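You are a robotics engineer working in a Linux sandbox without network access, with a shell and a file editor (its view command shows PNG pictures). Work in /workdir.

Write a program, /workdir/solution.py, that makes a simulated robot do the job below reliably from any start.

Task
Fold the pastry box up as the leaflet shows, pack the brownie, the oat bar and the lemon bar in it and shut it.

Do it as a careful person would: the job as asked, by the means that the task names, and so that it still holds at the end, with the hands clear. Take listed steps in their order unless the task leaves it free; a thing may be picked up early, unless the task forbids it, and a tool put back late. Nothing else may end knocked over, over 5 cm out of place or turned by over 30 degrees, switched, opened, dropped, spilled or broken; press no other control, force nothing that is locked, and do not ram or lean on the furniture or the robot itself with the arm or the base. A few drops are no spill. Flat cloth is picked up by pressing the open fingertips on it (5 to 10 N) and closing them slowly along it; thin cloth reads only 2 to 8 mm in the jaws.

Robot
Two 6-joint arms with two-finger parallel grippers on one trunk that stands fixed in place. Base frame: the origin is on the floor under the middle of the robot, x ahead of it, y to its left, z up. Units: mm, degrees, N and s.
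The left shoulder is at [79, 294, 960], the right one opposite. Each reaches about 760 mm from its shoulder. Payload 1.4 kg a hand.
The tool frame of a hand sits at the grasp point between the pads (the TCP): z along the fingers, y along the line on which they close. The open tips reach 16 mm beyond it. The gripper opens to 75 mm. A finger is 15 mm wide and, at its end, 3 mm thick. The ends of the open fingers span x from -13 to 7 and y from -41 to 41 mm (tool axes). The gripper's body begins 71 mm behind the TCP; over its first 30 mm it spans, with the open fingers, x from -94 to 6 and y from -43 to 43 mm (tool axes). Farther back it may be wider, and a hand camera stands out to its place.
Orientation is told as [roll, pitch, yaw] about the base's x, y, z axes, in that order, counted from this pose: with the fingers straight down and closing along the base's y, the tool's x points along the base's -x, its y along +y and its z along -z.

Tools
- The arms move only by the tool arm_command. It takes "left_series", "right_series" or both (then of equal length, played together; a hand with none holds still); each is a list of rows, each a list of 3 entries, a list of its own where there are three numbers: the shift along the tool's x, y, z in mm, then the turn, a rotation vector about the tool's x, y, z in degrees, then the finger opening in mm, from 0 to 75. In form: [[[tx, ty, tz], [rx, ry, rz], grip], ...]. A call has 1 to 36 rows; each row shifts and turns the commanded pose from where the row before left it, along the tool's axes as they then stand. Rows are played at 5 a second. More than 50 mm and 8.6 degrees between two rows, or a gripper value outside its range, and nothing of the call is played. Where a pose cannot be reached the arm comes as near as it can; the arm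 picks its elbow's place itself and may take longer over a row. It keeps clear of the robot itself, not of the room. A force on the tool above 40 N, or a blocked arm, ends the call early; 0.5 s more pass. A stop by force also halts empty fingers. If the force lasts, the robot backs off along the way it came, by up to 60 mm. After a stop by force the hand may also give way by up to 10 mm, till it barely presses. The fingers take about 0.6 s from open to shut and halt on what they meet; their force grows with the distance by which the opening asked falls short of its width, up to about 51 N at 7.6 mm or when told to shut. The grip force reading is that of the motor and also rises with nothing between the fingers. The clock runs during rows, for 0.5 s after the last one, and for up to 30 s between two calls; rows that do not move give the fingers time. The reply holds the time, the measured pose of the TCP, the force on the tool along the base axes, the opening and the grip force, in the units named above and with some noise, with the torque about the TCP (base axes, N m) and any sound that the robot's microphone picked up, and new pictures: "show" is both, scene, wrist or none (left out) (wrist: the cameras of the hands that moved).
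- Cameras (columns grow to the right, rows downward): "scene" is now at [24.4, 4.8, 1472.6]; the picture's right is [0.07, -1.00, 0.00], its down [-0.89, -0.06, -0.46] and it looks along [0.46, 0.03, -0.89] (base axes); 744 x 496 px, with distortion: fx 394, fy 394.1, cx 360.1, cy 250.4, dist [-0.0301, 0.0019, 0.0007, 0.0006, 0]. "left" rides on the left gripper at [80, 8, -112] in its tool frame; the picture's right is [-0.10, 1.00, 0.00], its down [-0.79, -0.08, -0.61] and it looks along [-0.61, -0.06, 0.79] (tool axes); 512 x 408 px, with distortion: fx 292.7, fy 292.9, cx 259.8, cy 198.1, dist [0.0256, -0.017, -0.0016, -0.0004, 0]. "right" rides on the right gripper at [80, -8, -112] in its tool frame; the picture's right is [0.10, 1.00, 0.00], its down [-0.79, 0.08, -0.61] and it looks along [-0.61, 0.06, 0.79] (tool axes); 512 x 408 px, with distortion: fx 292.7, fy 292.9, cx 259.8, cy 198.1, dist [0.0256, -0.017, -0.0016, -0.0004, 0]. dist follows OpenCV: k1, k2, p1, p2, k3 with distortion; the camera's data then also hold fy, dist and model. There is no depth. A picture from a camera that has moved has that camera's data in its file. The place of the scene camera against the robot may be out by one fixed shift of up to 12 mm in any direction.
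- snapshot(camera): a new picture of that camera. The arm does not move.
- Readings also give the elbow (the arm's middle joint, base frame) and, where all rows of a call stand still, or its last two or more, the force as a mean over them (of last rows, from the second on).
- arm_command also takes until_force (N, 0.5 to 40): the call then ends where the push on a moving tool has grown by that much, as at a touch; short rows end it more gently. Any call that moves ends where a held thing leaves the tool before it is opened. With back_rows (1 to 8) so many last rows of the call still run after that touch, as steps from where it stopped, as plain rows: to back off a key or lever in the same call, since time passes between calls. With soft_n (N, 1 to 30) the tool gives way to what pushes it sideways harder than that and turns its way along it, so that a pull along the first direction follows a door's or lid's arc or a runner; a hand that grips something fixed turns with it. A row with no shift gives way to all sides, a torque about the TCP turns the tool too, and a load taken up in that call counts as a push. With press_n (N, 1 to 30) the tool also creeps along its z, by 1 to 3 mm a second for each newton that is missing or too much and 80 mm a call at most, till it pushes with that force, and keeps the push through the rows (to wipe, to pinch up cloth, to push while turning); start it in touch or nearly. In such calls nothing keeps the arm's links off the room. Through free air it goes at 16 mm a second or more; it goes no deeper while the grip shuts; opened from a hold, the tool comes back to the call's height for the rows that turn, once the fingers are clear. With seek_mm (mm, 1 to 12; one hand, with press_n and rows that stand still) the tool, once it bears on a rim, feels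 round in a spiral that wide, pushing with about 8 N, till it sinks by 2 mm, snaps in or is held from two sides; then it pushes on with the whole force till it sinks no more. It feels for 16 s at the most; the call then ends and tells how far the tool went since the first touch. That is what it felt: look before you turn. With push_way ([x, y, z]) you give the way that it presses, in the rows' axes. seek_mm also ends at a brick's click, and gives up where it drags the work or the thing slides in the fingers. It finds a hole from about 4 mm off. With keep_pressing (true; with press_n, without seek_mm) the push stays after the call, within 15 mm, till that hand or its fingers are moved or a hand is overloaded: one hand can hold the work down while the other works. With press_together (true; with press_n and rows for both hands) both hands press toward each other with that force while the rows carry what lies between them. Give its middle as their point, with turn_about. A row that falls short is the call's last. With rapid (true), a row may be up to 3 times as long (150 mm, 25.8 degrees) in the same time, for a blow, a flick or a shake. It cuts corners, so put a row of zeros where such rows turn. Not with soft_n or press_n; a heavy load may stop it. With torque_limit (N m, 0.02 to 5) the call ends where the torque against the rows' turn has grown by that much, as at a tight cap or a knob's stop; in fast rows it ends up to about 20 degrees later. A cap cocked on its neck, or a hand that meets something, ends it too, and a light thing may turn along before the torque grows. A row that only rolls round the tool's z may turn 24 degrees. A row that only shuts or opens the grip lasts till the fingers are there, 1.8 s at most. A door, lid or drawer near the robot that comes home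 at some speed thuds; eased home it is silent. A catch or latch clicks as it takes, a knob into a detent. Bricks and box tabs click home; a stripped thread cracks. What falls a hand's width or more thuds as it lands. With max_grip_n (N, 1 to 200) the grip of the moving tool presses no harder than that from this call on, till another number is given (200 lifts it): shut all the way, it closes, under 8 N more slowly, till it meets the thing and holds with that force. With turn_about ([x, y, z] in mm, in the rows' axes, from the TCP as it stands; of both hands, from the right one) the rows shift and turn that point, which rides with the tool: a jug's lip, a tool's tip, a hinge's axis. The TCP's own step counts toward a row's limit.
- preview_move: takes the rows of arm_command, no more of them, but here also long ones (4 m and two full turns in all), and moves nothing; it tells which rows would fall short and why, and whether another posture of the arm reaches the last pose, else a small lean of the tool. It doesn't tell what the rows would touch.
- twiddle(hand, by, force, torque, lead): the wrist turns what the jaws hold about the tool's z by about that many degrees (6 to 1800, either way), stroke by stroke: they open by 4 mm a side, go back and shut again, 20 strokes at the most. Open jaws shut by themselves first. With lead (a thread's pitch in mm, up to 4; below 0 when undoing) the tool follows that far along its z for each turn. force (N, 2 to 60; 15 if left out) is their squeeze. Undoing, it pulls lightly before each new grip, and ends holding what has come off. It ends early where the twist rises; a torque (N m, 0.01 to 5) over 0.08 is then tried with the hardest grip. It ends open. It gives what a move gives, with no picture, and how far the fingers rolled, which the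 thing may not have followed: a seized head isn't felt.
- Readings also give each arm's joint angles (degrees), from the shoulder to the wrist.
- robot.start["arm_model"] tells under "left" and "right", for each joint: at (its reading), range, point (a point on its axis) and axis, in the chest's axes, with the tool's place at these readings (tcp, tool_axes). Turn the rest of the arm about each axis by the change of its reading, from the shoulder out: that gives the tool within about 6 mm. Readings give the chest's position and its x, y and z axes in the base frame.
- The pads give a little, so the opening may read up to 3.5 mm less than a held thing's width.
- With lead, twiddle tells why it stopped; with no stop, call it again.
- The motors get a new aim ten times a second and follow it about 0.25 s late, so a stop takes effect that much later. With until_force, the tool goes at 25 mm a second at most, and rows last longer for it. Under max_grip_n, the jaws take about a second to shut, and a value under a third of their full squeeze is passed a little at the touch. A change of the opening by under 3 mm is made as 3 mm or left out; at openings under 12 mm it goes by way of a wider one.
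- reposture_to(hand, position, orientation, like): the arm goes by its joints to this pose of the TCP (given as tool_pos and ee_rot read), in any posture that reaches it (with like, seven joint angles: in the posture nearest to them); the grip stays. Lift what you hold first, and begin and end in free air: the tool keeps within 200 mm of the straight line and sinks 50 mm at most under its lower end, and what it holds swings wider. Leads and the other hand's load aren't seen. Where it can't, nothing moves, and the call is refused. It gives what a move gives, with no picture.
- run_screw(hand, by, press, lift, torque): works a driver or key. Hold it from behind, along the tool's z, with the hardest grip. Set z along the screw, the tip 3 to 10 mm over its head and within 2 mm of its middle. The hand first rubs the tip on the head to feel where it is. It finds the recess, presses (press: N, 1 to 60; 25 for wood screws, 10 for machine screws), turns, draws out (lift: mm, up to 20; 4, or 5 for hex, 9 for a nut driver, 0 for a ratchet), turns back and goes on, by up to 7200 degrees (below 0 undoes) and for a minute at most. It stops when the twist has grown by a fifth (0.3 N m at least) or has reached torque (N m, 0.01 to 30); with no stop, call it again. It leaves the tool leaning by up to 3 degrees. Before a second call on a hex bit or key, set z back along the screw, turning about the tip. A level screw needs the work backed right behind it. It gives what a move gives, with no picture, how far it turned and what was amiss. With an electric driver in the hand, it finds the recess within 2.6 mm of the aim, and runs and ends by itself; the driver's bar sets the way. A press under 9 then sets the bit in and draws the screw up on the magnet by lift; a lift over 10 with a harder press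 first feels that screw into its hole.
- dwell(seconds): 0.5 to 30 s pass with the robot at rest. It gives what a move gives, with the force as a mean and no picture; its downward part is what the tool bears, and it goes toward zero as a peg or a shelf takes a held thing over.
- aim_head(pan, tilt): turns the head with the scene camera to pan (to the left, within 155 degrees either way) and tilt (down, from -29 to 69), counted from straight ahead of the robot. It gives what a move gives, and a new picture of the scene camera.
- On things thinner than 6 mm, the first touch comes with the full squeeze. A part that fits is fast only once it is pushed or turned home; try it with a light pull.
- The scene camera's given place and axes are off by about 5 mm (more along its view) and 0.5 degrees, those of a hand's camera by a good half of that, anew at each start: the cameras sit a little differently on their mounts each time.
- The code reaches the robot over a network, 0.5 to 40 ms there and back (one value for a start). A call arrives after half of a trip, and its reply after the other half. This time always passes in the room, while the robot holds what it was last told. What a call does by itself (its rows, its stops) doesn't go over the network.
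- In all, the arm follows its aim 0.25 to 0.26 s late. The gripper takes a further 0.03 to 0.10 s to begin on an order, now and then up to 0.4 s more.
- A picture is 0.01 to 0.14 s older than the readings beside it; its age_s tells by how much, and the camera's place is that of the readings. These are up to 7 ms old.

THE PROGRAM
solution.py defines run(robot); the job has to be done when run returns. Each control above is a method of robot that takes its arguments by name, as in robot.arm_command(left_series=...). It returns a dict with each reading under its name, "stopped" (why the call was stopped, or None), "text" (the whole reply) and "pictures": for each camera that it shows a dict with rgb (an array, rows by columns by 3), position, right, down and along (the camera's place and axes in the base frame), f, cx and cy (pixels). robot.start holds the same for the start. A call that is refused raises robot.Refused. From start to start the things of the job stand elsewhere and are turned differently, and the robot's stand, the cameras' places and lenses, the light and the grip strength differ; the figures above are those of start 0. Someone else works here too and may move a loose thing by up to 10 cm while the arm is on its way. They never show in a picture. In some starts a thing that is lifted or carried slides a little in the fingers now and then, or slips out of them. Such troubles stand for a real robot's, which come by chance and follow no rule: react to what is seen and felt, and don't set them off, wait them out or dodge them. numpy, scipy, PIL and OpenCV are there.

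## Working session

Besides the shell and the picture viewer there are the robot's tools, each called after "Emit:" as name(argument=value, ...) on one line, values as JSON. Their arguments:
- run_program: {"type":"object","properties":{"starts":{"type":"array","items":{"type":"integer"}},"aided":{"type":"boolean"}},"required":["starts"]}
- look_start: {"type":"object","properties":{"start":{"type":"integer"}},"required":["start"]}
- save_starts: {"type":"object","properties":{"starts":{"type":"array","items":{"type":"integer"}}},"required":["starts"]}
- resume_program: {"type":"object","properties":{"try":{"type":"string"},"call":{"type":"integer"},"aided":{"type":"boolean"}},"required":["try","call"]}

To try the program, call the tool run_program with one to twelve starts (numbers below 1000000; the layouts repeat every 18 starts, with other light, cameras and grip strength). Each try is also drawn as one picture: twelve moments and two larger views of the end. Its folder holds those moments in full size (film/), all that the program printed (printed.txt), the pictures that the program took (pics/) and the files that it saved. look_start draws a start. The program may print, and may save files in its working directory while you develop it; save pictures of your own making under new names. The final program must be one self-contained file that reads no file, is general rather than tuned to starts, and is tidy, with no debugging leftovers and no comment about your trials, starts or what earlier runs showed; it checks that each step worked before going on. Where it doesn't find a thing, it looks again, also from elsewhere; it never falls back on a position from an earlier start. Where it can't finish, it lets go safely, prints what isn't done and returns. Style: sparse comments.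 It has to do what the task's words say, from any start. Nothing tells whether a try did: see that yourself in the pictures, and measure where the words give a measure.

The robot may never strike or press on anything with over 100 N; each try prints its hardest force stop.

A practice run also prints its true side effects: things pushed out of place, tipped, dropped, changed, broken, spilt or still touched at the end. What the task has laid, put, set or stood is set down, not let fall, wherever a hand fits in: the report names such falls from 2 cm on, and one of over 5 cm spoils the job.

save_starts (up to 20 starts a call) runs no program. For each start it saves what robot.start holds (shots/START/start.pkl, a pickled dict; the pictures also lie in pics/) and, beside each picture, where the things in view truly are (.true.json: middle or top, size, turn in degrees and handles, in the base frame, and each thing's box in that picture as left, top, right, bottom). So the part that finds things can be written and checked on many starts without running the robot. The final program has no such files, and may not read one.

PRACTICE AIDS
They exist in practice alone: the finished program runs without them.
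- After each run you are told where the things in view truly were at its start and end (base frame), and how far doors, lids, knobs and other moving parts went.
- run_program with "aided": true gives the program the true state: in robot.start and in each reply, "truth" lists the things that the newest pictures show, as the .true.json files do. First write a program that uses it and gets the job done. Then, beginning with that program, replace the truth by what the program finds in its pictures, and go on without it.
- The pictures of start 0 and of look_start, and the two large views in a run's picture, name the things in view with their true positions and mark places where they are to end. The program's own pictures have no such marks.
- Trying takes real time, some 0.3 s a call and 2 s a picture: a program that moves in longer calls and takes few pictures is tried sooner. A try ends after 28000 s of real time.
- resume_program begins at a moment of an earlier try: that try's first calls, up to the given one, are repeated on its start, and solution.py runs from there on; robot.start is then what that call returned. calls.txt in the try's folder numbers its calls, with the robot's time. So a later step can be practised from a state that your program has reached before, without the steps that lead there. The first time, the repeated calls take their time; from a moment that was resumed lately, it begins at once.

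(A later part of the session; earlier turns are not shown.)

```bash
cd /workdir && cat src/d_view.py src/e_find.py
```

```text
# ---------------------------------------------------------------- pictures

class View:
    """A picture with its lens. T is the camera's pose, good to slop pixels; arms may hide things."""

    def __init__(self, picture):
        self.rgb = np.asarray(picture['rgb'])
        axes = np.array([picture['right'], picture['down'], picture['along']], float).T
        self.T = self.told = frame(picture['position'], Rotation.from_matrix(axes).as_matrix())
        self.K = np.array([[picture['f'], 0, picture['cx']],
                           [0, picture.get('fy', picture['f']), picture['cy']], [0, 0, 1]], float)
        self.D = np.array(picture.get('dist', np.zeros(5)), float)
        self.colour = cv2.GaussianBlur(self.rgb.astype(np.float32), (0, 0), 0.8) + 1
        self.red = np.ascontiguousarray(self.colour[..., 0])
        self.warm = self.red - self.colour[..., 2]
        self.tint = np.log(self.red / self.colour[..., 2])
        self.arms, self.read, self.slop = [], None, 1

    def pixels(self, P, T=None):
        Q = apply(inv(self.T if T is None else T), P)
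        depth = np.maximum(Q[..., 2], 1e-3)
        x, y = np.clip(Q[..., 0] / depth, -1.6, 1.6), np.clip(Q[..., 1] / depth, -1.6, 1.6)
        r = x * x + y * y
        k1, k2, p1, p2, k3 = self.D
        f = 1 + r * (k1 + r * (k2 + r * k3))
        u = x * f + 2 * p1 * x * y + p2 * (r + 2 * x * x)
        v = y * f + p1 * (r + 2 * y * y) + 2 * p2 * x * y
        return vec(self.K[0, 0] * u + self.K[0, 2], self.K[1, 1] * v + self.K[1, 2])

    def rays(self, uv, T=None):
        flat = cv2.undistortPoints(np.asarray(uv, float).reshape(-1, 1, 2), self.K, self.D).reshape(-1, 2)
        return unit(np.c_[flat, np.ones(len(flat))] @ (self.T if T is None else T)[:3, :3].T)

    def inside(self, uv, border=5):
        return ((uv > border) & (uv < np.array(self.rgb.shape[1::-1]) - 1 - border)).all(-1)

    def sees(self, P):
        """Which points lie in the picture and are not hidden by the robot."""
        eye = origin(self.T)
        hidden = CHEST.hides(eye, P, 10)
        for centres in self.arms:
            hidden = hidden | hidden_by(centres, eye, P)
        return self.inside(self.pixels(P)) & ~hidden


def hidden_by(centres, eye, P):
    radii = 1.05 * RADII + 4
    outside = norm(centres - eye) > radii + 15
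    c, radii = centres[outside] - eye, radii[outside]
    along = unit(P - eye) @ c.T
    return ((norm(c) ** 2 - along ** 2 < radii ** 2) & (along > 0) & (along < norm(P - eye)[..., None] + radii)).any(-1)


def sample(image, uv):
    flat = np.asarray(uv, np.float32).reshape(-1, 2)
    padded = np.resize(flat, (len(flat) // 1000 + 1, 1000, 2))
    values = cv2.remap(image, padded, None, cv2.INTER_LINEAR, borderMode=cv2.BORDER_REPLICATE)
    return values.reshape((-1,) + image.shape[2:])[:len(flat)].reshape(np.shape(uv)[:-1] + image.shape[2:])


class Plan:
    """The room at one height as the views show it from above; colours are logarithms."""
    CELL = 4.0

    def __init__(self, views, height=0):
        x, y = np.meshgrid(np.arange(-400, 1300, self.CELL), np.arange(-1000, 1300, self.CELL))
        self.points = vec(x, y, TABLE + height)
        self.seen, colour = np.zeros(x.shape, bool), np.ones(x.shape + (3,), np.float32)
        for view in views:
            new = ~self.seen & view.inside(view.pixels(self.points))
            new[new] = view.sees(self.points[new])
            colour[new] = sample(view.colour, view.pixels(self.points[new]))
            self.seen |= new
        self.shade = shade_of(colour)

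    def read(self, image, P):
        return sample(image.astype(np.float32), (P[..., :2] - self.points[0, 0, :2]) / self.CELL)


def shade_of(colour):
    """Brightness, red against blue and red against green."""
    red, green, blue = np.moveaxis(np.log(colour), -1, 0)
    return vec(red, red - blue, red - green)
# ---------------------------------------------------------------- finding the box

def find_box(views, angles, guess=None):
    """The box's pose, from laying its outline over the card's colour as seen from above."""
    plan = Plan(views)
    light, tint = plan.shade[..., 0], plan.shade[..., 1]
    near = plan.seen & (norm(plan.points - (400, 0, TABLE)) < 380) & (light > 3.9)
    grey, brown = np.percentile(tint[near], [25, 93])
    card = np.clip((tint - grey) / (brown - grey), 0, 1)
    card[light < np.median(light[near & (card > 0.8)]) - 0.9] = 0.2
    card = np.where(plan.seen, card - 0.35, 0).astype(np.float32)
    eye, half = origin(views[0].T), 115
    centre = vec(400, 0, TABLE) if guess is None else origin(guess)
    far = norm(plan.points - centre)[half:-half, half:-half] > (450 if guess is None else 180)
    peaks = []
    for yaw in np.arange(0, 360, 3) if guess is None else yaw_of(guess) + np.arange(-45, 46, 3):
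        shape = np.zeros((2 * half + 1,) * 2, np.uint8)
        for name, T in unfold(angles).items():
            P = apply(on_table(*centre[:2], yaw) @ T, PANELS[name].outline)
            P = eye + (P - eye) * (TABLE - eye[2]) / (P[:, 2:] - eye[2])
            cv2.fillPoly(shape, [np.round((P - centre)[:, :2] / plan.CELL + half).astype(np.int32)], 1)
        ring = cv2.dilate(shape, np.ones((13, 13), np.uint8)) - shape
        score = cv2.matchTemplate(card, (shape / shape.sum() - ring / ring.sum()).astype(np.float32), cv2.TM_CCORR)
        score[far] = -1
        _, peak, _, (i, j) = cv2.minMaxLoc(score)
        peaks.append((peak, *plan.points[j + half, i + half, :2], yaw))

    def best_fit(boxes):
        return max((fit_box(views[:1], box, angles, reaches=(12, 8, 4, 3)) for box in boxes), key=lambda fit: fit[2] - 0.3 * fit[3])[0]

    starts = []
    while peaks and len(starts) < 4:
        _, x, y, yaw = max(peaks)
        starts.append(on_table(x, y, yaw))
        peaks = [peak for peak in peaks if abs(wrap(peak[3] - yaw)) > 20]
    return best_fit(best_fit(starts) @ move(vec(0, 0, 0, 0, 0, 30, -30), vec(0, 30, -30, 60, -60, 0, 0), 0))


class Match:
    """Where the box's outline (and the lines on its lying panels) show within reach pixels of where they are expected.

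    T is the camera's pose in the box frame.
    """

    def __init__(self, view, T, angles, reach, lines=False, names=NAMES):
        self.view, self.expected, self.parts = view, 0, []
        self.steps = np.arange(-reach, reach + 0.01, 0.5)
        for marks, panels in (EDGES, names), (LINES, lying(angles) if lines else ()):
            pick = np.flatnonzero(np.isin(marks.panel, [NAMES.index(n) for n in panels]))
            P, out, normal = marks.placed(angles, pick)
            seen = view.sees(apply(view.T @ inv(T), P)) & view.inside(view.pixels(P, T), 6)
            if seen.sum() > 2:
                self.add(marks, T, angles, pick[seen], P[seen], out[seen], normal[seen])

    def add(self, marks, T, angles, pick, P, out, normal):
        view = self.view
        uv = view.pixels(P, T)
        along = view.pixels(P + np.cross(normal, out), T) - uv
        n = unit(along[:, ::-1] * (1, -1) + 1e-9)
        scale = ((view.pixels(P + out, T) - uv) * n).sum(1)
        n *= np.where(scale < 0, -1, 1)[:, None]
        lift = np.full(len(P), CARD / 2)
        if marks is EDGES:
            lift *= np.sign(((view.pixels(P + normal, T) - uv) * n).sum(1))
        uv = view.pixels(P + lift[:, None] * normal, T)
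        if marks is EDGES:
            def covered(d):
                return np.isfinite(card_distance(origin(T), view.rays(uv + d * n, T), angles))

            keep = ~covered(1.5) & ~covered(4) & ~covered(8) & covered(-3)
            pick, lift, uv, n, along = (a[keep] for a in (pick, lift, uv, n, along))
            self.expected += len(pick)
            gain, least = self.edge_gain(uv, n), 0.2
        else:
            bare = card_distance(origin(T), unit(P - origin(T)), angles) > norm(P - origin(T)) - 6
            gain, least = self.line_gain(uv, n, np.maximum(2.5, 4 * abs(scale))[:, None]) * bare[:, None], 0.025
        k, i = gain.argmax(1), np.arange(len(pick))
        ok = (gain[i, k] > least) & (k > 0) & (k < len(self.steps) - 1)
        k = np.clip(k, 1, len(self.steps) - 2)
        a, b, c = gain[i, k - 1], gain[i, k], gain[i, k + 1]
        found = uv + n * (self.steps[k] + 0.25 * (a - c) / np.minimum(a - 2 * b + c, -1e-6))[:, None]
        weight = np.sqrt(np.minimum(norm(along) / 0.5, 1)) * (1 if marks is EDGES else 0.5)
        self.parts.append((marks, pick[ok], lift[ok], found[ok], n[ok] * weight[ok, None]))

    def profile(self, image, uv, n, offset):
        return sample(image, uv[:, None] + (self.steps + offset)[..., None] * n[:, None])

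    def edge_gain(self, uv, n):
        (warm_in, warm_out), (red_in, red_out), (tint_in, tint_out) = (
            [self.profile(image, uv, n, s * d) for s in (-1, 1)]
            for image, d in ((self.view.warm, 1), (self.view.red, 3), (self.view.tint, 3)))
        return (warm_in - warm_out) / (0.35 * red_in + 8) * (red_out > 0.3 * red_in) * (tint_in - tint_out > 0.22)

    def line_gain(self, uv, n, width):
        left, a, b, c, right = (self.profile(self.view.red, uv, n, d * width) for d in (-1, -0.25, 0, 0.25, 1))
        tint = np.minimum(*(self.profile(self.view.tint, uv, n, d * width) for d in (-1, 1)))
        on_card = tint > np.median(sample(self.view.tint, uv)) - 0.2
        return ((left + right) / 2 - (a + b + c) / 3) / (np.minimum(left, right) + 1) * on_card

    def errors(self, T, angles):
        errors = [np.zeros(0)]
        for marks, pick, lift, found, n in self.parts:
            P, _, normal = marks.placed(angles, pick)
            errors.append(((self.view.pixels(P + lift[:, None] * normal, T) - found) * n).sum(1))
        return np.concatenate(errors)


def fit_box(views, box, angles, loose=None, spread=(30, 30, 10), reaches=(8, 5, 3, 3)):
    """Fits the box's place and the loose angles (name: how far off it may be) to the views.

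    Gives the pose, the angles, and how many of the outline's points agree and were to be seen.
    """
    loose = loose or {}

    def state(x):
        changed = {name: angles.get(name, 0) + d for name, d in zip(loose, x[3:])}
        return move(x[0], x[1], 0) @ box @ turn(Z, x[2]), {**angles, **changed}

    def errors(x):
        pose, folds = state(x)
        return np.concatenate([m.errors(inv(pose) @ m.view.T, folds) / m.view.slop for m in matches])

    x = np.zeros(3 + len(loose))
    for reach in reaches:
        pose, folds = state(x)
        matches = [Match(v, inv(pose) @ v.T, folds, reach * v.slop) for v in views]
        x = solve(errors, np.r_[spread, list(loose.values())], reach / 4, x)
    return *state(x), int((abs(errors(x)) < 1.3).sum()), sum(m.expected for m in matches)


def best_angles(views, box, angles, name, spread):
    """Sets one angle to what the views bear out most, within twice its spread."""
    def support(change):
        folds = {**angles, name: angles.get(name, 0) + change}
        matches = [Match(v, inv(box) @ v.T, folds, 4 * v.slop, names=with_children([name])) for v in views]
        errors = np.concatenate([m.errors(inv(box) @ m.view.T, folds) / m.view.slop for m in matches])
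        return np.exp(-(errors / 2.5) ** 2).sum() - 0.3 * sum(m.expected for m in matches) - 3 * (change / spread) ** 2

    return {**angles, name: angles.get(name, 0) + max(np.arange(-2 * spread, 2 * spread + 1, 4), key=support)}


def locate_camera(view, T, angles, reaches=(28, 28, 14, 7, 3)):
    """The camera's pose over the box from the guess T, the whitening matrix of its error, and the number of points used."""
    x, firm = np.zeros(6), lying(angles).union(WALLS if locked(angles) else ())
    for reach in reaches:
        match = Match(view, T @ nudge(x), angles, reach, True, firm)
        x = solve(lambda y: match.errors(T @ nudge(y), angles), [12] * 3 + [4] * 3, reach / 4, x)
    T = T @ nudge(x)
    e = match.errors(T, angles)
    J = np.array([(match.errors(T @ nudge(d), angles) - e) / 1e-3 for d in np.eye(6) * 1e-3]).T[abs(e) < 0.7]
    cover = np.linalg.inv(J.T @ J / 0.8 ** 2 + 1e-4 * np.eye(6))
    if view.read is not None:
        cover += np.diag([0.45 ** 2] * 3 + [0.12 ** 2] * 3)
    return T, np.linalg.inv(np.linalg.cholesky(cover)), len(J)


# ---------------------------------------------------------------- finding the other things

def near_to(shade, wanted, tolerance):
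    return np.exp(-0.5 * (((shade - wanted) / tolerance) ** 2).sum(-1) ** 2)


def find_table(plan, box):
    """The table's frame and the shade of its top."""
    P = apply(inv(box), plan.points)
    beside = np.maximum(abs(P[..., 0]) - 147, abs(P[..., 1] - 85) - 297)
    close = plan.seen & (beside > -20) & (beside < 60)
    ring = plan.shade[close]
    grey = ring[near_to(ring[::5, None], ring[::5], (0.15, 0.03, 0.02)).sum(1).argmax() * 5]
    shade = cv2.GaussianBlur(plan.shade, (0, 0), 1)
    even = (np.hypot(*np.gradient(shade[..., 0])) < 0.022) & (near_to(shade, grey, (0.32, 0.05, 0.035)) > 0.4)
    _, parts = cv2.connectedComponents(cv2.erode((even & plan.seen).astype(np.uint8), None), connectivity=4)
    top = cv2.dilate((np.isin(parts, parts[close]) & (parts > 0)).astype(np.float32), None, iterations=3)
    known = cv2.erode((plan.seen & (beside > 0)).astype(np.float32), None, iterations=3)
    top, other = cv2.blur(top, (3, 3)), cv2.blur(known * (1 - top), (3, 3))
    w, d = TABLE_SIZE
    corners = np.array([(-w / 2, 0), (w / 2, 0), (w / 2, d), (-w / 2, d)])
    rim = Marks([('base', a, b) for a, b in zip(corners, np.roll(corners, -1, 0))], 25).local[..., :3]
    area = lattice(np.arange(-w / 2 + 40, w / 2, 85), np.arange(40, d, 88))

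    def score(x, band=9):
        T = on_table(*x.T)
        inner, outer = (apply(T, rim[:, 0] + s * band * rim[:, 1]) for s in (-1, 1))
        edges = plan.read(top, inner) * (plan.read(other, outer) - plan.read(top, outer))
        return edges.sum(1) + plan.read(top, apply(T, area)).sum(1)

    found = []
    for yaw in yaw_of(box) - 90 + np.arange(-48, 49, 3):
        x = apply(on_table(*origin(box)[:2], yaw), lattice(np.arange(-300, 300, 20), np.arange(-380, -40, 20)))
        x[:, 2] = yaw
        scores = score(x, 18)
        found.append((scores.max(), *x[scores.argmax()]))
    return on_table(*search(score, max(found)[1:], (12, 12, 2), 150)[0]), grey


def find_leaflet(plan, eye, table, grey):
    """The frame at the middle of the leaflet's foot."""
    d = plan.shade - grey
    white = np.clip((d[..., 0] - 0.25) / 0.2, 0, 1) * (d[..., 1] < 0.2)
    worth = np.where(plan.seen, white - 0.5, 0)
    x, y, _ = lattice(np.arange(-236, 237, 8), np.arange(-28, 150, 8)).T
    depth = np.minimum(LEAFLET_SIZE[0] / 2 - abs(x), y)
    x, y, sign = (a[depth < 30] for a in (x, y, np.sign(depth)))
    face = apply(turn(X, 90 - LEAFLET_LEAN), vec(x, y, 0))

    def pose(x):
        return table @ move(x[..., 0], x[..., 1], 0) @ turn(Z, x[..., 2])

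    def score(x):
        P = apply(pose(x), face)
        return plan.read(worth, eye + (P - eye) * (TABLE - eye[2]) / (P[..., 2:] - eye[2])) @ sign

    return pose(search(score, vec(0, 420, 0), (70, 45, 9), 400, 14)[0])


# Against the table's grey: brightness, logarithm of the saturation and hue, then their tolerances.
CAKE_TONES = {'brownie': ((-0.8, -0.82, 33), (0.9, 0.78, 10)), 'oat bar': ((0.1, 0.05, 19), (0.95, 0.38, 6.5)),
              'lemon bar': ((0.5, -0.3, 9.5), (0.75, 1, 5))}
CRUST_TONE = (-0.15, -0.15, 16.5), (0.6, 0.3, 5)


def likeness(shade, name, crust=False):
    """How like a cake's colour the shades are, which count from the table's."""
    light, a, b = np.moveaxis(shade, -1, 0)
    hue = atand(b, a)  # overexposed yellow reads low
    tone = vec(light, np.log(np.hypot(a, b) + 1e-3), np.where(hue > -25, np.maximum(hue, 8.5), hue))
    like = near_to(tone, *CAKE_TONES[name])
    return np.maximum(like, near_to(tone, *CRUST_TONE)) if crust and name == 'lemon bar' else like


def shade_at(view, P):
    return shade_of(sample(view.colour, view.pixels(P)))


def spot_cake(views, name, grey, allowed):
    """The place that is most like a cake among the allowed ones, and the view that shows it best."""
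    plan = Plan(views, 0.7 * CAKES[name][2])
    like = likeness(plan.shade - grey, name) * plan.seen * allowed(plan.points)
    blob = cv2.blur(like, (9, 9)) - 0.7 * cv2.blur(like, (31, 31))
    centre = plan.points[np.unravel_index(blob.argmax(), blob.shape)]
    view = max(views, key=lambda v: v.sees(centre + lattice((-35, 0, 35), (-35, 0, 35))).sum())
    return view, on_table(*centre[:2], 0)


def fit_cake(view, name, grey, guess, spread, behind):
    """Lays a cake's silhouette over its colour near the guess; behind tells which points the card hides.

    Gives the pose of its foot, how well the silhouette stands out, and the share of it that is in view.
    """
    half, eye = (CAKES[name] - (1, 1, 2)) / 2, origin(view.T)
    centre = apply(guess, Z * half[2])
    across = attitude(atand(*(centre - eye)[1::-1]), np.degrees(np.arccos(unit(eye - centre)[2])))
    P = apply(frame(centre) @ across, lattice(np.arange(-70, 71, 2), np.arange(-70, 71, 2)))
    P = P[norm(P - centre) < 71]
    ahead = P + (P - eye) * np.minimum((centre[2] - P[:, 2:]) / np.minimum(P[:, 2:] - eye[2], -1), 0)
    seen = view.sees(ahead) & ~behind(ahead)
    like = likeness(shade_at(view, P) - grey, name, True)

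    def pose(x):
        return guess @ move(x[..., 0], x[..., 1], 0) @ turn(Z, x[..., 2])

    def inside(x, half=half, middle=half[2]):
        block = inv(pose(x) @ up(middle + x[:, 3]))
        start = apply(block, eye)[:, None]
        way = apply(block, P) - start + 1e-9
        a, b = (-half - start) / way, (half - start) / way
        return np.clip((np.maximum(a, b).min(-1) - np.minimum(a, b).max(-1)) * norm(way) / 4 + 0.5, 0, 1)

    spread = vec(*spread, 2.5)
    x, _ = search(lambda x: inside(x) @ ((like - 0.35) * seen) - ((x / spread) ** 2) @ (1, 1, 1, 5), np.zeros(4), spread, 60, 14)
    (fitted, guessed), wider = inside(np.array([x, 0 * x])), inside(x[None], half + (12, 12, 3))[0]
    fitted, guessed, ring = (area / (area.sum() + 1e-9) for area in (fitted, guessed, wider - fitted))
    return pose(x), (fitted - ring) @ (like * seen), max(fitted @ seen, guessed @ seen)
```

```bash
cd /workdir && cat src/f_rig.py
```

```text
# ---------------------------------------------------------------- moving the robot

class Stopped(Failed):
    pass


class Slipped(Failed):
    pass


def read_pose(reading, side):
    R = Rotation.from_euler('xyz', reading[side + '_ee_rot'], degrees=True).as_matrix()
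    return frame(reading[side + '_tool_pos'], R) @ DOWN


class Hand:
    """Keeps an arm's aim and translates between true and read poses."""
    # Unknowns: joint offsets, joint give under weight, the arm's base, the camera's mount.
    USUAL = np.array([0] * 6 + [0.03, 0.12, 0.32, 0.05] + [0, 0, 0, 0.15, -0.5] + [0] * 6, float)
    SPREAD = np.array([1, 1, 1, 2.5, 2.5, 2.5] + [0.05, 0.12, 0.12, 0.15] + [14, 12, 5, 0.4, 0.5] + [3, 3, 5, 0.3, 0.3, 0.3])

    def __init__(self, side, reading):
        self.side = side
        self.command = read_pose(reading, side)
        self.lens = inv(self.command) @ View(reading['pictures'][side]).told
        self.grip = float(np.clip(reading[side + '_opening'], 0, 75))
        self.shots, self.tips = [], []
        self.adopt(np.zeros(len(self.SPREAD)))

    def adopt(self, errors):
        self.errors = errors
        x = errors + self.USUAL
        root = frame(shoulder_of(self.side))
        self.offset, self.flex = x[:6], np.r_[0, x[6:10], 0]
        self.base = root @ nudge(np.r_[x[10:15], 0]) @ inv(root)
        self.mount = self.lens @ nudge(x[15:])

    def bend(self, q):
        return self.offset + self.flex * gravity_levers(self.side, q)

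    def joints(self, T):
        return joints_for(self.side, inv(self.base) @ T)

    def pose(self, q):
        return self.base @ skeleton(self.side, q)[0]

    def true(self, read):
        q = joints_for(self.side, read)
        return self.pose(q + self.bend(q))

    def as_read(self, T):
        q = self.joints(T)
        if (q[..., 2] < FORE_BEND + 3).any():
            raise Failed(f'the {self.side} hand cannot reach that far')
        return skeleton(self.side, q - self.bend(q - self.bend(q)))[0]

    def leaning(self, T, force, point):
        """The aim at which the soft joints hold the tool at T while its point presses with that force."""
        def place(q):
            return origin(self.pose(q) @ frame(point))

        q = self.joints(T)
        torque = vec(*(((place(q + d) - place(q)) * force).sum(-1) for d in np.eye(6) * 0.01)) / math.radians(10)
        self.as_read(T)
        return self.pose(q + JOINT_GIVE * torque)

    def spheres(self, T, opening):
        return apply(self.base, arm_spheres(self.side, self.joints(T), opening))

    @property
    def aim(self):
        return self.true(self.command)


class Rig:
    def __init__(self, robot):
        self.robot, self.reading = robot, robot.start
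        self.hands = {side: Hand(side, robot.start) for side in SIDE}
        self.head_shift, self.head_error = np.eye(4), np.eye(4)
        self.heard = ''

    def pose(self, side):
        return self.hands[side].true(read_pose(self.reading, side))

    def opening(self, side):
        return self.reading[side + '_opening']

    def squeeze(self, side):
        return self.reading[side + '_gripper_force']

    def spheres(self, side):
        return self.hands[side].spheres(self.pose(side), self.opening(side))

    def play(self, paths, grips=None, carrying=False, **options):
        """Plays true poses, one a row; a grip is one number or one a row. Short lists stay at their last entry."""
        paths = {side: join(path) for side, path in paths.items()}
        grips = {side: np.atleast_1d((grips or {}).get(side, hand.grip)).clip(0, 75) for side, hand in self.hands.items()}
        count = max(len(a) for a in (*paths.values(), *grips.values()))

        def filled(a):
            return a[np.arange(count).clip(0, len(a) - 1)]

        aims = {side: filled(paths.get(side, join(hand.aim))) for side, hand in self.hands.items()}
        grips = {side: filled(grips[side]) for side in SIDE}
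        if arm_gap(*(self.hands[side].spheres(aims[side], grips[side]) for side in SIDE)).min() < -3:
            raise Failed('the arms would meet')
        commands = {side: self.hands[side].as_read(aims[side]) for side in SIDE}
        sides, done = list(paths), 0
        for _ in range(count + 3):
            done = self.play_some(sides, commands, grips, done, options)
            why = self.reading['stopped']
            if why:
                self.forget_aims(paths)
                if 'left the tool' not in why:
                    raise Stopped(why)
                if carrying:
                    raise Slipped(why)
                sides, done = list(SIDE), min(done, count - 1)
            if done >= count:
                return

    def play_some(self, sides, commands, grips, first, options):
        """Sends one call's worth of rows from first on, and tells with which row to go on."""
        series, source = {side: [] for side in sides}, []
        last = {side: self.hands[side].command for side in sides}
        for i in range(first, len(commands[sides[0]])):
            parts = max(steps_between(last[side], commands[side][i], 49, 8.5) for side in sides)
            if source and len(source) + parts > 36:
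                break
            for side in sides:
                way = blend(last[side], commands[side][i], np.arange(parts + 1) / parts)
                series[side] += [[list(d[:3]), list(d[3:]), float(grips[side][i])] for d in twist(inv(way[:-1]) @ way[1:])]
                last[side] = commands[side][i]
            source += [i] * parts
        self.reading = self.robot.arm_command(**{side + '_series': series[side] for side in sides}, **options)
        self.heard += self.reading.get('heard') or ''
        row = re.search(r'row (\d+)', self.reading['stopped'] or '')
        i = source[min(int(row[1]), len(source)) - 1] if row else source[-1]
        for side in sides:
            self.hands[side].command, self.hands[side].grip = commands[side][i], float(grips[side][i])
        return i + 1

    def forget_aims(self, moved):
        """A stop sets both aims to where the hands are; those that were moving get theirs anew."""
        for side, hand in self.hands.items():
            hand.command = read_pose(self.reading, side)
        for side in moved:
            with contextlib.suppress(Failed):
                self.reposture(side)

    def reposture(self, side):
        command = self.hands[side].command
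        orientation = Rotation.from_matrix((command @ DOWN)[:3, :3]).as_euler('xyz', degrees=True)
        try:
            self.reading = self.robot.reposture_to(hand=side, position=list(origin(command)), orientation=list(orientation),
                                                   like=self.reading[side + '_joint angles'])
            why = self.reading['stopped']
        except self.robot.Refused as refusal:
            why = refusal
        if why:
            self.forget_aims(())
            raise Failed(f'the {side} hand is held back: {why}')

    def go(self, side, path, grip=None, force=None, point=TIP, **options):
        """Moves one hand; force is what its point is to press with."""
        path = path if force is None else self.hands[side].leaning(path, force, point)
        self.play({side: path}, None if grip is None else {side: grip}, **options)

    def set_grip(self, side, opening, rows=3, **options):
        self.go(side, self.hands[side].aim, [opening] * rows, **options)

    def wait(self, seconds):
        self.reading = self.robot.dwell(seconds=seconds)
        self.heard += self.reading.get('heard') or ''

    def settle(self, side):
        """In free air: brings a hand that was held back onto its aim."""
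        distance, angle = apart(self.hands[side].command, read_pose(self.reading, side))
        if distance > 6 or angle > 2:
            self.reposture(side)

    def view(self, camera):
        view = View(self.reading['pictures'][camera])
        view.arms = [self.spheres(side) for side in SIDE]
        if camera == 'scene':
            view.T = self.head_shift @ view.told @ self.head_error
        else:
            view.read, view.slop = read_pose(self.reading, camera), 2.5
            view.T = self.pose(camera) @ self.hands[camera].mount
        return view

    def look(self, camera):
        self.reading = {**self.reading, 'pictures': self.robot.snapshot(camera=camera)['pictures']}
        return self.view(camera)

    def turn_head(self, pan, tilt):
        self.reading = self.robot.aim_head(pan=pan, tilt=tilt)
        return self.view('scene')


# ---------------------------------------------------------------- keeping clear
# A margin is zero where something gets too tight; it counts about one for each millimetre to spare.

ROOMY = 25
ARMS_APART = 35


class Mover(Rig):
    """Knows where things stand and moves the hands round them."""
    setbacks = 0

    def __init__(self, robot):
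        super().__init__(robot)
        self.table, self.blocks, self.cakes, self.box, self.angles = np.eye(4), [], {}, None, {}
        self.packed, self.load = {}, None
        self.busy = {}  # hands at work, each with the way that it has to go back along before it lets go, if any

    def whim(self, shape):
        """Random costs, so that what has just failed is tried another way."""
        return np.random.default_rng(self.setbacks).uniform(0, 4 * min(self.setbacks, 3), shape)

    def all_cakes(self):
        return {**self.cakes, **{name: self.box @ T for name, T in self.packed.items()}}

    def room_gap(self, P, radii):
        return np.min([(block.distance(P) - radii).min(-1) for block in self.blocks] + [np.full(P.shape[:-2], 999)], 0)

    def inland(self, P):
        return apply(inv(self.table), P)[..., 1]

    def cake_gap(self, P, radii, but=None):
        cakes = self.all_cakes() if but else self.cakes
        gaps = [(cake_block(name, T).distance(P) - radii).min(-1) for name, T in cakes.items() if name != but]
        return np.min(gaps + [np.full(P.shape[:-2], 999)], 0)

    def margin(self, side, T, opening=0, box=None, angles=None, touch=(), other=None, tips=False):
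        """How much room an arm has. Its fingers may meet the panels or the cake in touch, its very tips all panels."""
        hand = self.hands[side]
        q = hand.joints(T)
        read = q - hand.bend(q)
        panels = {} if box is None else {name: box @ pose for name, pose in unfold(angles).items()
                                         if (apply(pose, PANELS[name].outline)[..., 2] > 8).any() or (origin(box)[..., 2] > TABLE + 5).any()}
        shape = np.broadcast_shapes(q.shape[:-1], np.shape(opening), *(p.shape[:-2] for p in panels.values()),
                                    () if other is None else other.shape[:-2])
        margin = np.broadcast_to(3 * (slack(read) - 2), shape).copy()
        ok = margin > -20
        margin[~ok] -= 60

        def each(a, axes):
            return np.broadcast_to(a, shape + np.shape(a)[np.ndim(a) - axes:])[ok]

        if not ok.any():
            return margin
        S = apply(hand.base, arm_spheres(side, each(q, 1), each(opening, 0)))
        believed = arm_spheres(side, each(read, 1), each(opening, 0))
        cake = next((name for name in touch if name in CAKES), None)
        first = 0 if tips else TIPS
        gaps = [margin[ok], self.room_gap(S, RADII) - 8, 2 * self.cake_gap(S, RADII, cake) - 4,
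                3 * (S[:, FINGERS:, 2] - RADII[FINGERS:] - TABLE - CARD).min(1)]
        if tips:
            gaps.append(1.5 * (S[:, :FINGERS, 2] - RADII[:FINGERS] - TABLE - CARD).min(1))
        elif not cake:
            gaps.append(np.where(S[:, :2, 2] < TABLE + 9, self.inland(S[:, :2]) - 6, 999).min(1))
        for block, P, spare in ((CHEST, S, 3), (CHEST, believed, 11), (NECK, believed, 15), (SHOULDERS[side], believed, 15)):
            gaps.append(2 * ((block.distance(P[:, :-3]) - RADII[:-3]).min(1) - spare))
        for name, pose in panels.items():
            start = FINGERS if name in touch else first
            block = Block(each(pose, 2), PANELS[name].low, PANELS[name].high)
            gaps.append(3 * (block.distance(S[:, start:-4]) - RADII[start:-4]).min(1))
        if other is not None:
            gaps.append(arm_gap(S, each(other, 2)) - ARMS_APART)
        margin[ok] = np.min(gaps, 0)
        return margin

    def free_margin(self, side, T, opening):
        margin = self.margin(side, T, opening, self.box, self.angles, self.load[1:2] if self.load else (), self.spheres(OTHER[side]), True)
        return np.minimum(margin, self.load_margin(T)) if self.load else margin

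    def find_way(self, start, goal, margin, travel, spread, bias=0):
        """A path of numbers from start to goal that keeps its margin, with the margin at each point.

        travel tells how many millimetres a step in the numbers comes to.
        """
        ends = margin(np.array([start, goal]))
        length = travel(goal - start)

        def ways(x, count):
            t = np.linspace(0, 1, count)[:, None]
            bumps = np.stack([np.interp(t, (0, 0.25, 0.75, 1), k) for k in ((0, 1, 0, 0), (0, 0, 1, 0))])
            return start + t * (goal - start) + (x.reshape(len(x), 2, 1, -1) * bumps).sum(1)

        def lack(way):
            gone = np.cumsum(travel(np.diff(way, axis=1, prepend=way[:, :1])), 1)
            left = gone[:, -1:] - gone
            wanted = np.minimum(ROOMY, np.minimum(ends[0] - 2 + 0.3 * gone, ends[1] - 2 + 0.3 * left))
            return np.maximum(wanted - margin(way), 0), gone[:, -1]

        def score(x):
            short, gone = lack(ways(x, count))
            return -short.max(1) - short.mean(1) - (gone - length) / 100

        best, dense = np.zeros(2 * len(start)), int(length / 8) + 30
        for count, wide in ((int(length / 30) + 12, 0.6), (int(length / 15) + 20, 1.5), (dense, 1)):
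            if lack(ways(best[None], dense))[0].max() < (3 if wide < 1 else 12):
                break
            centre = np.tile(bias * np.ones(len(start)), 2) if wide != 1 else best
            best, _ = search(score, centre, np.tile(spread, 2) * wide, 100, 14, enough=-3)
        way = ways(best[None], dense)[0]
        margins = margin(way)
        if margins.min() < min(0, ends.min() - 6):
            raise Failed('found no free way')
        return way, margins

    def paced(self, way, margins, travel, fastest=45):
        """Picks rows from a dense path: short ones where it is tight."""
        tight = np.min([np.pad(margins, 3, 'edge')[i:i + len(margins)] for i in range(7)], 0)
        clock = np.cumsum(travel(np.diff(way, axis=0, prepend=way[:1])) / np.clip(1.4 * tight, 10, fastest) + 1e-6)
        ticks = np.linspace(0, clock[-1], math.ceil(clock[-1]) + 1)[1:]
        return np.array([np.interp(ticks, clock, column) for column in way.T]).T

    def fly(self, side, T, opening=None):
        """Takes a free hand to T."""
        hand = self.hands[side]
        opening = hand.grip if opening is None else opening
        if opening < hand.grip - 3.5:
            self.narrow(side, opening)

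        def travel(dq):
            return norm(dq * (8, 6, 7, 5, 4.5, 5))

        way, margins = self.find_way(hand.joints(hand.aim), hand.joints(T), lambda q: self.free_margin(side, hand.pose(q), hand.grip),
                                     travel, vec(14, 14, 16, 22, 14, 20), vec(0, -4, -5, 9, 0, 0))
        path = join(hand.pose(self.paced(way, margins, travel)), T, T)
        self.go(side, path, [hand.grip] * (len(path) - 2) + [opening], carrying=bool(self.load))
        self.settle(side)

    def narrow(self, side, opening):
        """Closes empty jaws, once they are clear of what they held."""
        hand, wide = self.hands[side], self.hands[side].grip
        for attempt in range(3):
            margins = self.free_margin(side, hand.aim, np.linspace(wide, opening, 12))
            if attempt or margins.min() < min(20, margins[0] - 3):
                self.withdraw(side, 25)
            self.set_grip(side, opening, max_grip_n=200)
            if self.opening(side) < opening + (3 if opening else 1.2):
                return
            self.set_grip(side, wide)
        raise Failed(f'something is caught in the {side} hand')

    def withdraw(self, side, distance, opening=None):
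        """Draws a hand back along its fingers, as far as it reaches."""
        hand = self.hands[side]
        way = back_off(hand.aim, np.linspace(0, distance, int(distance / 12) + 2))
        q = hand.joints(way)
        reached = np.cumprod(slack(q - hand.bend(q)) > 0.5).sum()
        self.go(side, way[:max(reached, 1)], opening)
        self.busy.pop(side, None)

    def stand_aside(self, side, points=None, avoid=None, card=None):
        """Parks a free hand where it hides none of the points, away from the arm's spheres in avoid and the points in card."""
        hand = self.hands[side]
        bearing, radius, height, pitch = combinations(np.arange(-80, 71, 10), (150, 210, 280), (190, 250, 330), (0, 25)).T
        tips = shoulder_of(side) * (1, 1, 0) + vec(radius * cosd(bearing), radius * sind(bearing), TABLE + height)
        T = join(hand.aim, tip_at(tips, bearing, pitch))
        S = hand.spheres(T, 30)
        cost = 3 * np.maximum(ROOMY + 5 - self.free_margin(side, T, 30), 0) + norm(S - S[0]).mean(1) / 40
        cost[0] -= 8
        if avoid is not None:
            cost += 2 * np.maximum(ARMS_APART + 45 - arm_gap(S[:, None], avoid.reshape(-1, len(RADII), 3)).min(1), 0)
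        if card is not None:
            cost += 2 * np.maximum(40 - (norm(S[:, :, None] - card[::3]).min(-1) - RADII).min(-1), 0)
        if points is not None:
            cost += [100 * hidden_by(centres, origin(self.eye), points).mean() for centres in S]
        if cost.argmin():
            self.fly(side, T[cost.argmin()], 0)
```

```bash
cd /workdir && cat src/g_survey.py
```

```text
# ---------------------------------------------------------------- calibration on the flat blank

def finger_tip(view, guess):
    """The pixel of a dark fingertip that points up in the picture, in front of the card."""
    u, v = np.round(guess).astype(int)
    patch = cv2.GaussianBlur(view.rgb[v - 22:v + 30, u - 26:u + 27, 0].astype(np.float32), (0, 0), 0.6)
    bright, dark = np.median(patch[:20]), np.percentile(patch[-10:], 8)
    if dark > 0.65 * bright:
        return None
    cover = np.clip((bright - patch) / (bright - dark), 0, 1)
    solid = cv2.morphologyEx((cover > 0.5).astype(np.uint8), cv2.MORPH_OPEN, np.ones((3, 3), np.uint8))
    _, labels = cv2.connectedComponents(solid)
    low = labels[-1][labels[-1] > 0]
    if not len(low):
        return None
    finger = labels == np.bincount(low).argmax()
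    top = np.flatnonzero(finger.any(1))[0]
    cover *= cv2.dilate(finger.astype(np.uint8), np.ones((5, 5), np.uint8))
    width = cover.sum(1)
    if not 4 < top < 38 or width[top + 3] > 12:
        return None
    row = np.interp(2.5, np.maximum.accumulate(width[top - 3:top + 4]), np.arange(top - 3, top + 4))
    rows = slice(top, top + 3)
    column = (cover[rows] * np.arange(53)).sum() / cover[rows].sum()
    return vec(u - 26 + column, v - 22 + row)


def see_tips(hand, view, T, opening):
    """Fingertips that stand out against the card; T is the camera's pose in the box frame."""
    seen = []
    for point in [vec(6, 0, 16)] if opening < 4 else [vec(6, s * (opening / 2 + 0.9), 16) for s in (1, -1)]:
        guess = view.pixels(point, hand.lens)
        pixel = finger_tip(view, guess)
        around = view.rays(guess + lattice((-28, 0, 28), (-24, 0, 28))[:, :2], T)
        if pixel is not None and np.isfinite(card_distance(origin(T), around, {})).sum() > 7:
            seen.append((view, point, pixel))
    return seen


def fit_arm(hand):
    """Fits the arm's errors to its shots (read pose, camera's pose, whitening) and tips (view, point, pixel)."""
    if not hand.shots:
        return np.inf
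    read, seen, whiten = (np.array(column) for column in zip(*hand.shots))

    def errors(x):
        hand.adopt(x)
        poses = whiten @ twist(inv(seen) @ hand.true(read) @ hand.mount)[..., None]
        pixels = [(view.pixels(point, hand.mount) - pixel) / 0.8 for view, point, pixel in hand.tips]
        return np.concatenate([poses.ravel(), *pixels, x / hand.SPREAD])

    fit = least_squares(errors, hand.errors, loss='soft_l1', f_scale=3, x_scale=hand.SPREAD, max_nfev=10)
    hand.adopt(fit.x)
    return np.median(abs(fit.fun[:6 * len(read)]))


class Moved(Failed):
    pass


class Surveyor(Mover):
    """Finds the things in the room and calibrates the cameras and arms on the blank."""
    lost_at = vec(550, 0, TABLE)

    def survey(self):
        views = [self.view('scene')]
        rests = {'left': tip_at(vec(250, 380, 950), 15), 'right': tip_at(vec(200, -170, 950), 43)}
        for side in SIDE:
            self.fly(side, rests[side], 0)
        views = [self.turn_head(pan, 58) for pan in (40, 0)][::-1] + views
        self.eye = views[0].T
        for _ in range(3):
            self.map_room(views)
            self.clear_view(self.workspace())
            views = [self.look('scene')] + views
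            if self.calibrate_head(views[0]):
                break
        else:
            raise Failed('could not find the blank')
        self.map_room(views)
        self.calibrate(8, 4)
        self.anchor([self.look('scene')] + views)
        self.calibrated_at = self.box

    def workspace(self):
        return apply(self.table, lattice(np.arange(-350, 541, 45), np.arange(20, 440, 45)))

    def clear_view(self, points):
        points = points[~CHEST.hides(origin(self.eye), points)]
        for side in SIDE:
            if side not in self.busy and len(points):
                self.stand_aside(side, points)

    def map_room(self, views):
        for view in views:
            view.T = self.head_shift @ view.told @ self.head_error
        self.box, self.last_view = find_box(views, {}), views[0]
        plan = Plan(views)
        self.table, self.grey = find_table(plan, self.box)
        self.leaflet = find_leaflet(plan, origin(views[0].T), self.table, self.grey)
        self.blocks = furniture(self.table) + [leaflet_block(self.leaflet)]
        self.cakes = {}
        self.see_cakes(views)

    def card_on_ray(self, view, P):
        """How far beyond each point the view's ray through it meets the card."""
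        eye, P = apply(inv(self.box), origin(view.T)), apply(inv(self.box), P)
        return card_distance(eye, unit(P - eye), self.angles) - norm(P - eye)

    def missing(self):
        return [name for name in CAKES if name not in self.cakes and name not in self.packed]

    def see_cakes(self, views):
        """Forgets the cakes that the first view shows to be gone, and looks for all that are missing."""
        def in_tray(P):
            return (abs(apply(inv(self.box), P)[..., :2]) < 85).all(-1)

        def possible(P):
            Q = apply(inv(self.table), P)
            ok = (abs(Q[..., 0]) < TABLE_SIZE[0] / 2) & (Q[..., 1] > 0) & (Q[..., 1] < 520) | in_tray(P)
            ok &= ~self.blocks[-1].hides(origin(views[0].T), P, 10)
            ok[ok] = self.card_on_ray(views[0], P[ok]) > 0
            return ok

        doubted = []
        for name, T in self.all_cakes().items():
            now, shown, seen = self.trace(views[0], name, self.grey, T, (5, 5, 10))
            if seen > 0.6 and (shown < 0.4 * seen or apart(now, T)[0] > 14):
                self.note('gone', name, now, shown, seen)
                if name in self.packed:
                    doubted.append(name)
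                else:
                    self.lose(name)
        for name in self.missing() + doubted:
            view, guess = spot_cake(views, name, self.grey, possible)
            T, shown, seen = self.trace(view, name, self.grey, guess, (8, 8, 50))
            self.note('cake', name, T, shown, seen)
            if shown < (0.65 if name in doubted else max(0.3, 0.45 * seen)):
                continue
            if in_tray(origin(T)) and locked(self.angles):
                self.packed[name] = inv(self.box) @ up(CARD) @ T
            else:
                self.cakes[name] = T
                self.packed.pop(name, None)

    def trace(self, view, name, grey, guess, spread):
        return fit_cake(view, name, grey, guess, spread, lambda P: self.card_on_ray(view, P) < 0)

    def lose(self, name):
        self.lost_at = origin(self.cakes.pop(name))

    def seek_cakes(self):
        """Looks round for cakes that are missing, first where one was lost, then where the arms have hidden the table."""
        points = self.workspace()
        points = points[~CHEST.hides(origin(self.eye), points, 10)]
        unseen = np.ones(len(points), bool)
        for attempt, pan in enumerate((0, 0, 35, -35, 0)):
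            if self.missing():
                near = unseen & (norm(points - self.lost_at) < 160)
                wanted = near if attempt < 2 and near.any() else unseen
                self.clear_view(points[wanted] if wanted.any() else points)
                view = self.turn_head(pan, 58)
                self.see_cakes([view])
                unseen &= ~view.sees(points)
        self.turn_head(0, 58)
        if self.missing():
            raise Failed(f'cannot find the {self.missing()[0]}')

    def observe(self, loose=None, views=(), guesses=()):
        """Finds the box anew, with the loose angles (name: how far off it may be); views are hand pictures of it."""
        def fit(guess, anew):
            angles = {**self.angles, **guess}
            box = find_box(views, angles, self.box) if anew else self.box
            for name, spread in loose.items():
                angles = best_angles(views, box, angles, name, spread)
            return fit_box(views, box, angles, loose, reaches=(12, 8, 5, 3, 3))

        loose, free = loose or {}, ('back', 'lid') if locked(self.angles) else (*SIDES, 'front', 'inner')
        for attempt in range(4):
            self.clear_view(apply(self.box, surface(self.angles, 60)) if attempt < 2 else self.workspace())
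            views = [self.look('scene'), *(views if attempt == 0 else ())]
            box, angles, agree, expected = max((fit(guess, attempt) for guess in ({}, *guesses)), key=lambda found: found[2] - found[3] / 2)
            self.note('observe', box, {n: angles[n] for n in loose}, agree, expected, views)
            if agree > max(40, 0.55 * expected):
                self.box, self.angles, self.last_view = box, angles, views[0]
                self.see_cakes(views[:1])
                return
            if attempt:
                loose = {**{name: 7 for name in free if self.angles.get(name, 0) > 5}, **loose}
        raise Failed('lost sight of the box')

    def compare(self):
        """A new view, the box's shift since it was last seen, and how many edge points that both show agree now and agreed then."""
        view = self.look('scene')
        views = copy.copy(view), copy.copy(self.last_view)
        views[0].arms = views[1].arms = view.arms + self.last_view.arms
        (now, _, agree, _), (then, _, expected, _) = map(self.check, views)
        return view, now @ inv(then), agree, expected

    def check(self, view):
        return fit_box([view], self.box, self.angles, spread=(4, 4, 1), reaches=(8, 5, 3, 3))

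    def follow(self):
        """Takes in a small shift of the box, as a pressing finger may make."""
        view, shift, agree, expected = self.compare()
        self.note('follow', *apart(shift @ self.box, self.box), agree, expected)
        if agree > max(80, 0.75 * expected):
            self.box, self.last_view = shift @ self.box, view

    def hold_on(self, changes, loose):
        """In the middle of a step: raises if the box is not as it should be by now."""
        box, angles, agree, expected = fit_box([self.look('scene')], self.box, {**self.angles, **changes}, loose, (4, 4, 1), (12, 8, 5, 3, 3))
        self.note('hold on', *apart(box, self.box), {n: angles[n] for n in loose}, agree, expected)
        if expected > 80 and (agree < 0.35 * expected or apart(box, self.box)[0] > 12):
            raise Failed('the box gave way')

    def make_sure(self, side):
        """Raises if the box is no longer where it was last seen; where the arms hide it, that hand's camera tells."""
        _, shift, agree, expected = self.compare()
        distance, angle = apart(shift @ self.box, self.box)
        moved = agree < 0.5 * expected or distance > 3 or angle > 1.2
        self.note('sure', distance, angle, agree, expected)
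        if expected < 40:
            _, _, agree, expected = self.check(self.look(side))
            self.note('sure by hand', agree, expected)
            moved = agree < 0.25 * expected - 8
        if moved:
            raise Moved('the box has been moved')

    def calibrate_head(self, view):
        """Fits the scene camera's error and the blank's place to one picture of the blank."""
        box = find_box([view], {})
        T, whiten, count = locate_camera(view, inv(box) @ view.T, {}, (4, 3))

        def errors(x):
            seen = box @ move(x[0], x[1], 0) @ turn(Z, x[2]) @ T
            return np.r_[whiten @ twist(inv(seen) @ view.told @ nudge(x[3:])), x[3:] / (7, 7, 9, 0.5, 0.5, 0.5)]

        if count >= 120:
            self.head_error = nudge(least_squares(errors, np.zeros(9)).x[3:])
        return count >= 120

    def calibration_poses(self, side, count):
        """Free poses from which the hand's camera sees much of the blank, as different as may be."""
        hand = self.hands[side]
        x, y = combinations((-50, 0, 50), range(-150, 231, 55)).T[..., None]
        swivel, pitch, roll, height = np.array([(0, 0, 0, 70), (55, 0, 0, 70), (-55, 0, 0, 70), (0, 35, 0, 70), (30, 10, 28, 70),
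                                                (-30, 10, -28, 70), (0, 18, 0, 85), (35, 25, -20, 85), (-35, 25, 20, 85),
                                                (0, 38, 0, 150), (25, 35, -15, 150), (-25, 35, 15, 150)]).T
        centre = apply(self.box, vec(x, y, 0))
        R = attitude(heading(side, centre) + swivel, pitch, roll)
        ray = apply(R, vec(-0.35, 0, 0.94))
        camera = centre + ray * ((height + 120) / ray[..., 2])[..., None]
        T = (frame(camera) @ R @ move(-80, 0, 112))[centre[:, 0, 0] > 215].reshape(-1, 4, 4)
        T = T[(self.margin(side, T, 75, tips=True) > 24) & (hand.joints(T)[:, 1] > -20)]
        q = hand.joints(T) * (2, 2, 1, 1, 1, 0.5)
        far = norm(origin(T) - origin(self.box)) / 5 + (T[:, 2, 3] - TABLE) / 3
        chosen = list(far.argsort()[:1])
        while len(chosen) < min(count, len(T)):
            chosen.append((norm(q[:, None] - q[chosen]).min(1) - 0.5 * far).argmax())
        return T[sorted(set(chosen), key=lambda i: q[i, 5])]

    def calibrate(self, count, tips):
        """Takes so many pictures of the blank with each hand and fits the arm to all that it has taken."""
        for side in SIDE:
            hand = self.hands[side]
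            for attempt in range(4):
                earlier, before = list(hand.shots), self.box
                misfit = self.take_shots(side, count + attempt)
                self.observe()
                distance, angle = apart(before, self.box)
                self.note('calibrated', side, len(hand.shots), len(hand.tips), misfit, hand.errors)
                if distance > 1.5 or angle > 0.4 or misfit > 1.2:
                    hand.shots = earlier
                    hand.adopt(0 * hand.errors)
                    fit_arm(hand)
                elif len(hand.shots) - len(earlier) > count / 2 and len(hand.tips) >= tips:
                    break
            else:
                raise Failed(f'could not calibrate the {side} arm')

    def take_shots(self, side, count):
        hand, misfit = self.hands[side], np.inf
        poses = self.calibration_poses(side, count)
        self.stand_aside(OTHER[side], avoid=hand.spheres(poses, 75))
        for i, pose in enumerate(poses[self.free_margin(side, poses, 75) > 12]):
            self.fly(side, pose, 75 * (i % 2))
            view = self.look(side)
            guesses = [(0, 0)] if hand.shots else [(0, 0), (4, 0), (-4, 0), (0, 4), (0, -4)]
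            T, whiten, points = max((locate_camera(view, inv(self.box) @ view.T @ turn(X, a) @ turn(Y, b), self.angles) for a, b in guesses),
                                    key=lambda found: found[2])
            if points >= 60:
                hand.shots.append((view.read, self.box @ T, whiten))
                hand.tips += see_tips(hand, view, T, self.opening(side))
                misfit = fit_arm(hand)
        return misfit

    def anchor(self, views):
        """Moves the scene camera's frame onto the robot's, as the arms tell it."""
        shift = np.mean([hand.errors[10:12] for hand in self.hands.values()], 0)
        self.head_shift = move(*-shift, 0)
        for hand in self.hands.values():
            hand.adopt(np.r_[hand.errors[:10], hand.errors[10:12] - shift, hand.errors[12:]])
            hand.shots = [(read, self.head_shift @ seen, whiten) for read, seen, whiten in hand.shots]
        self.map_room(views)

    def note(self, *words):
        pass
```

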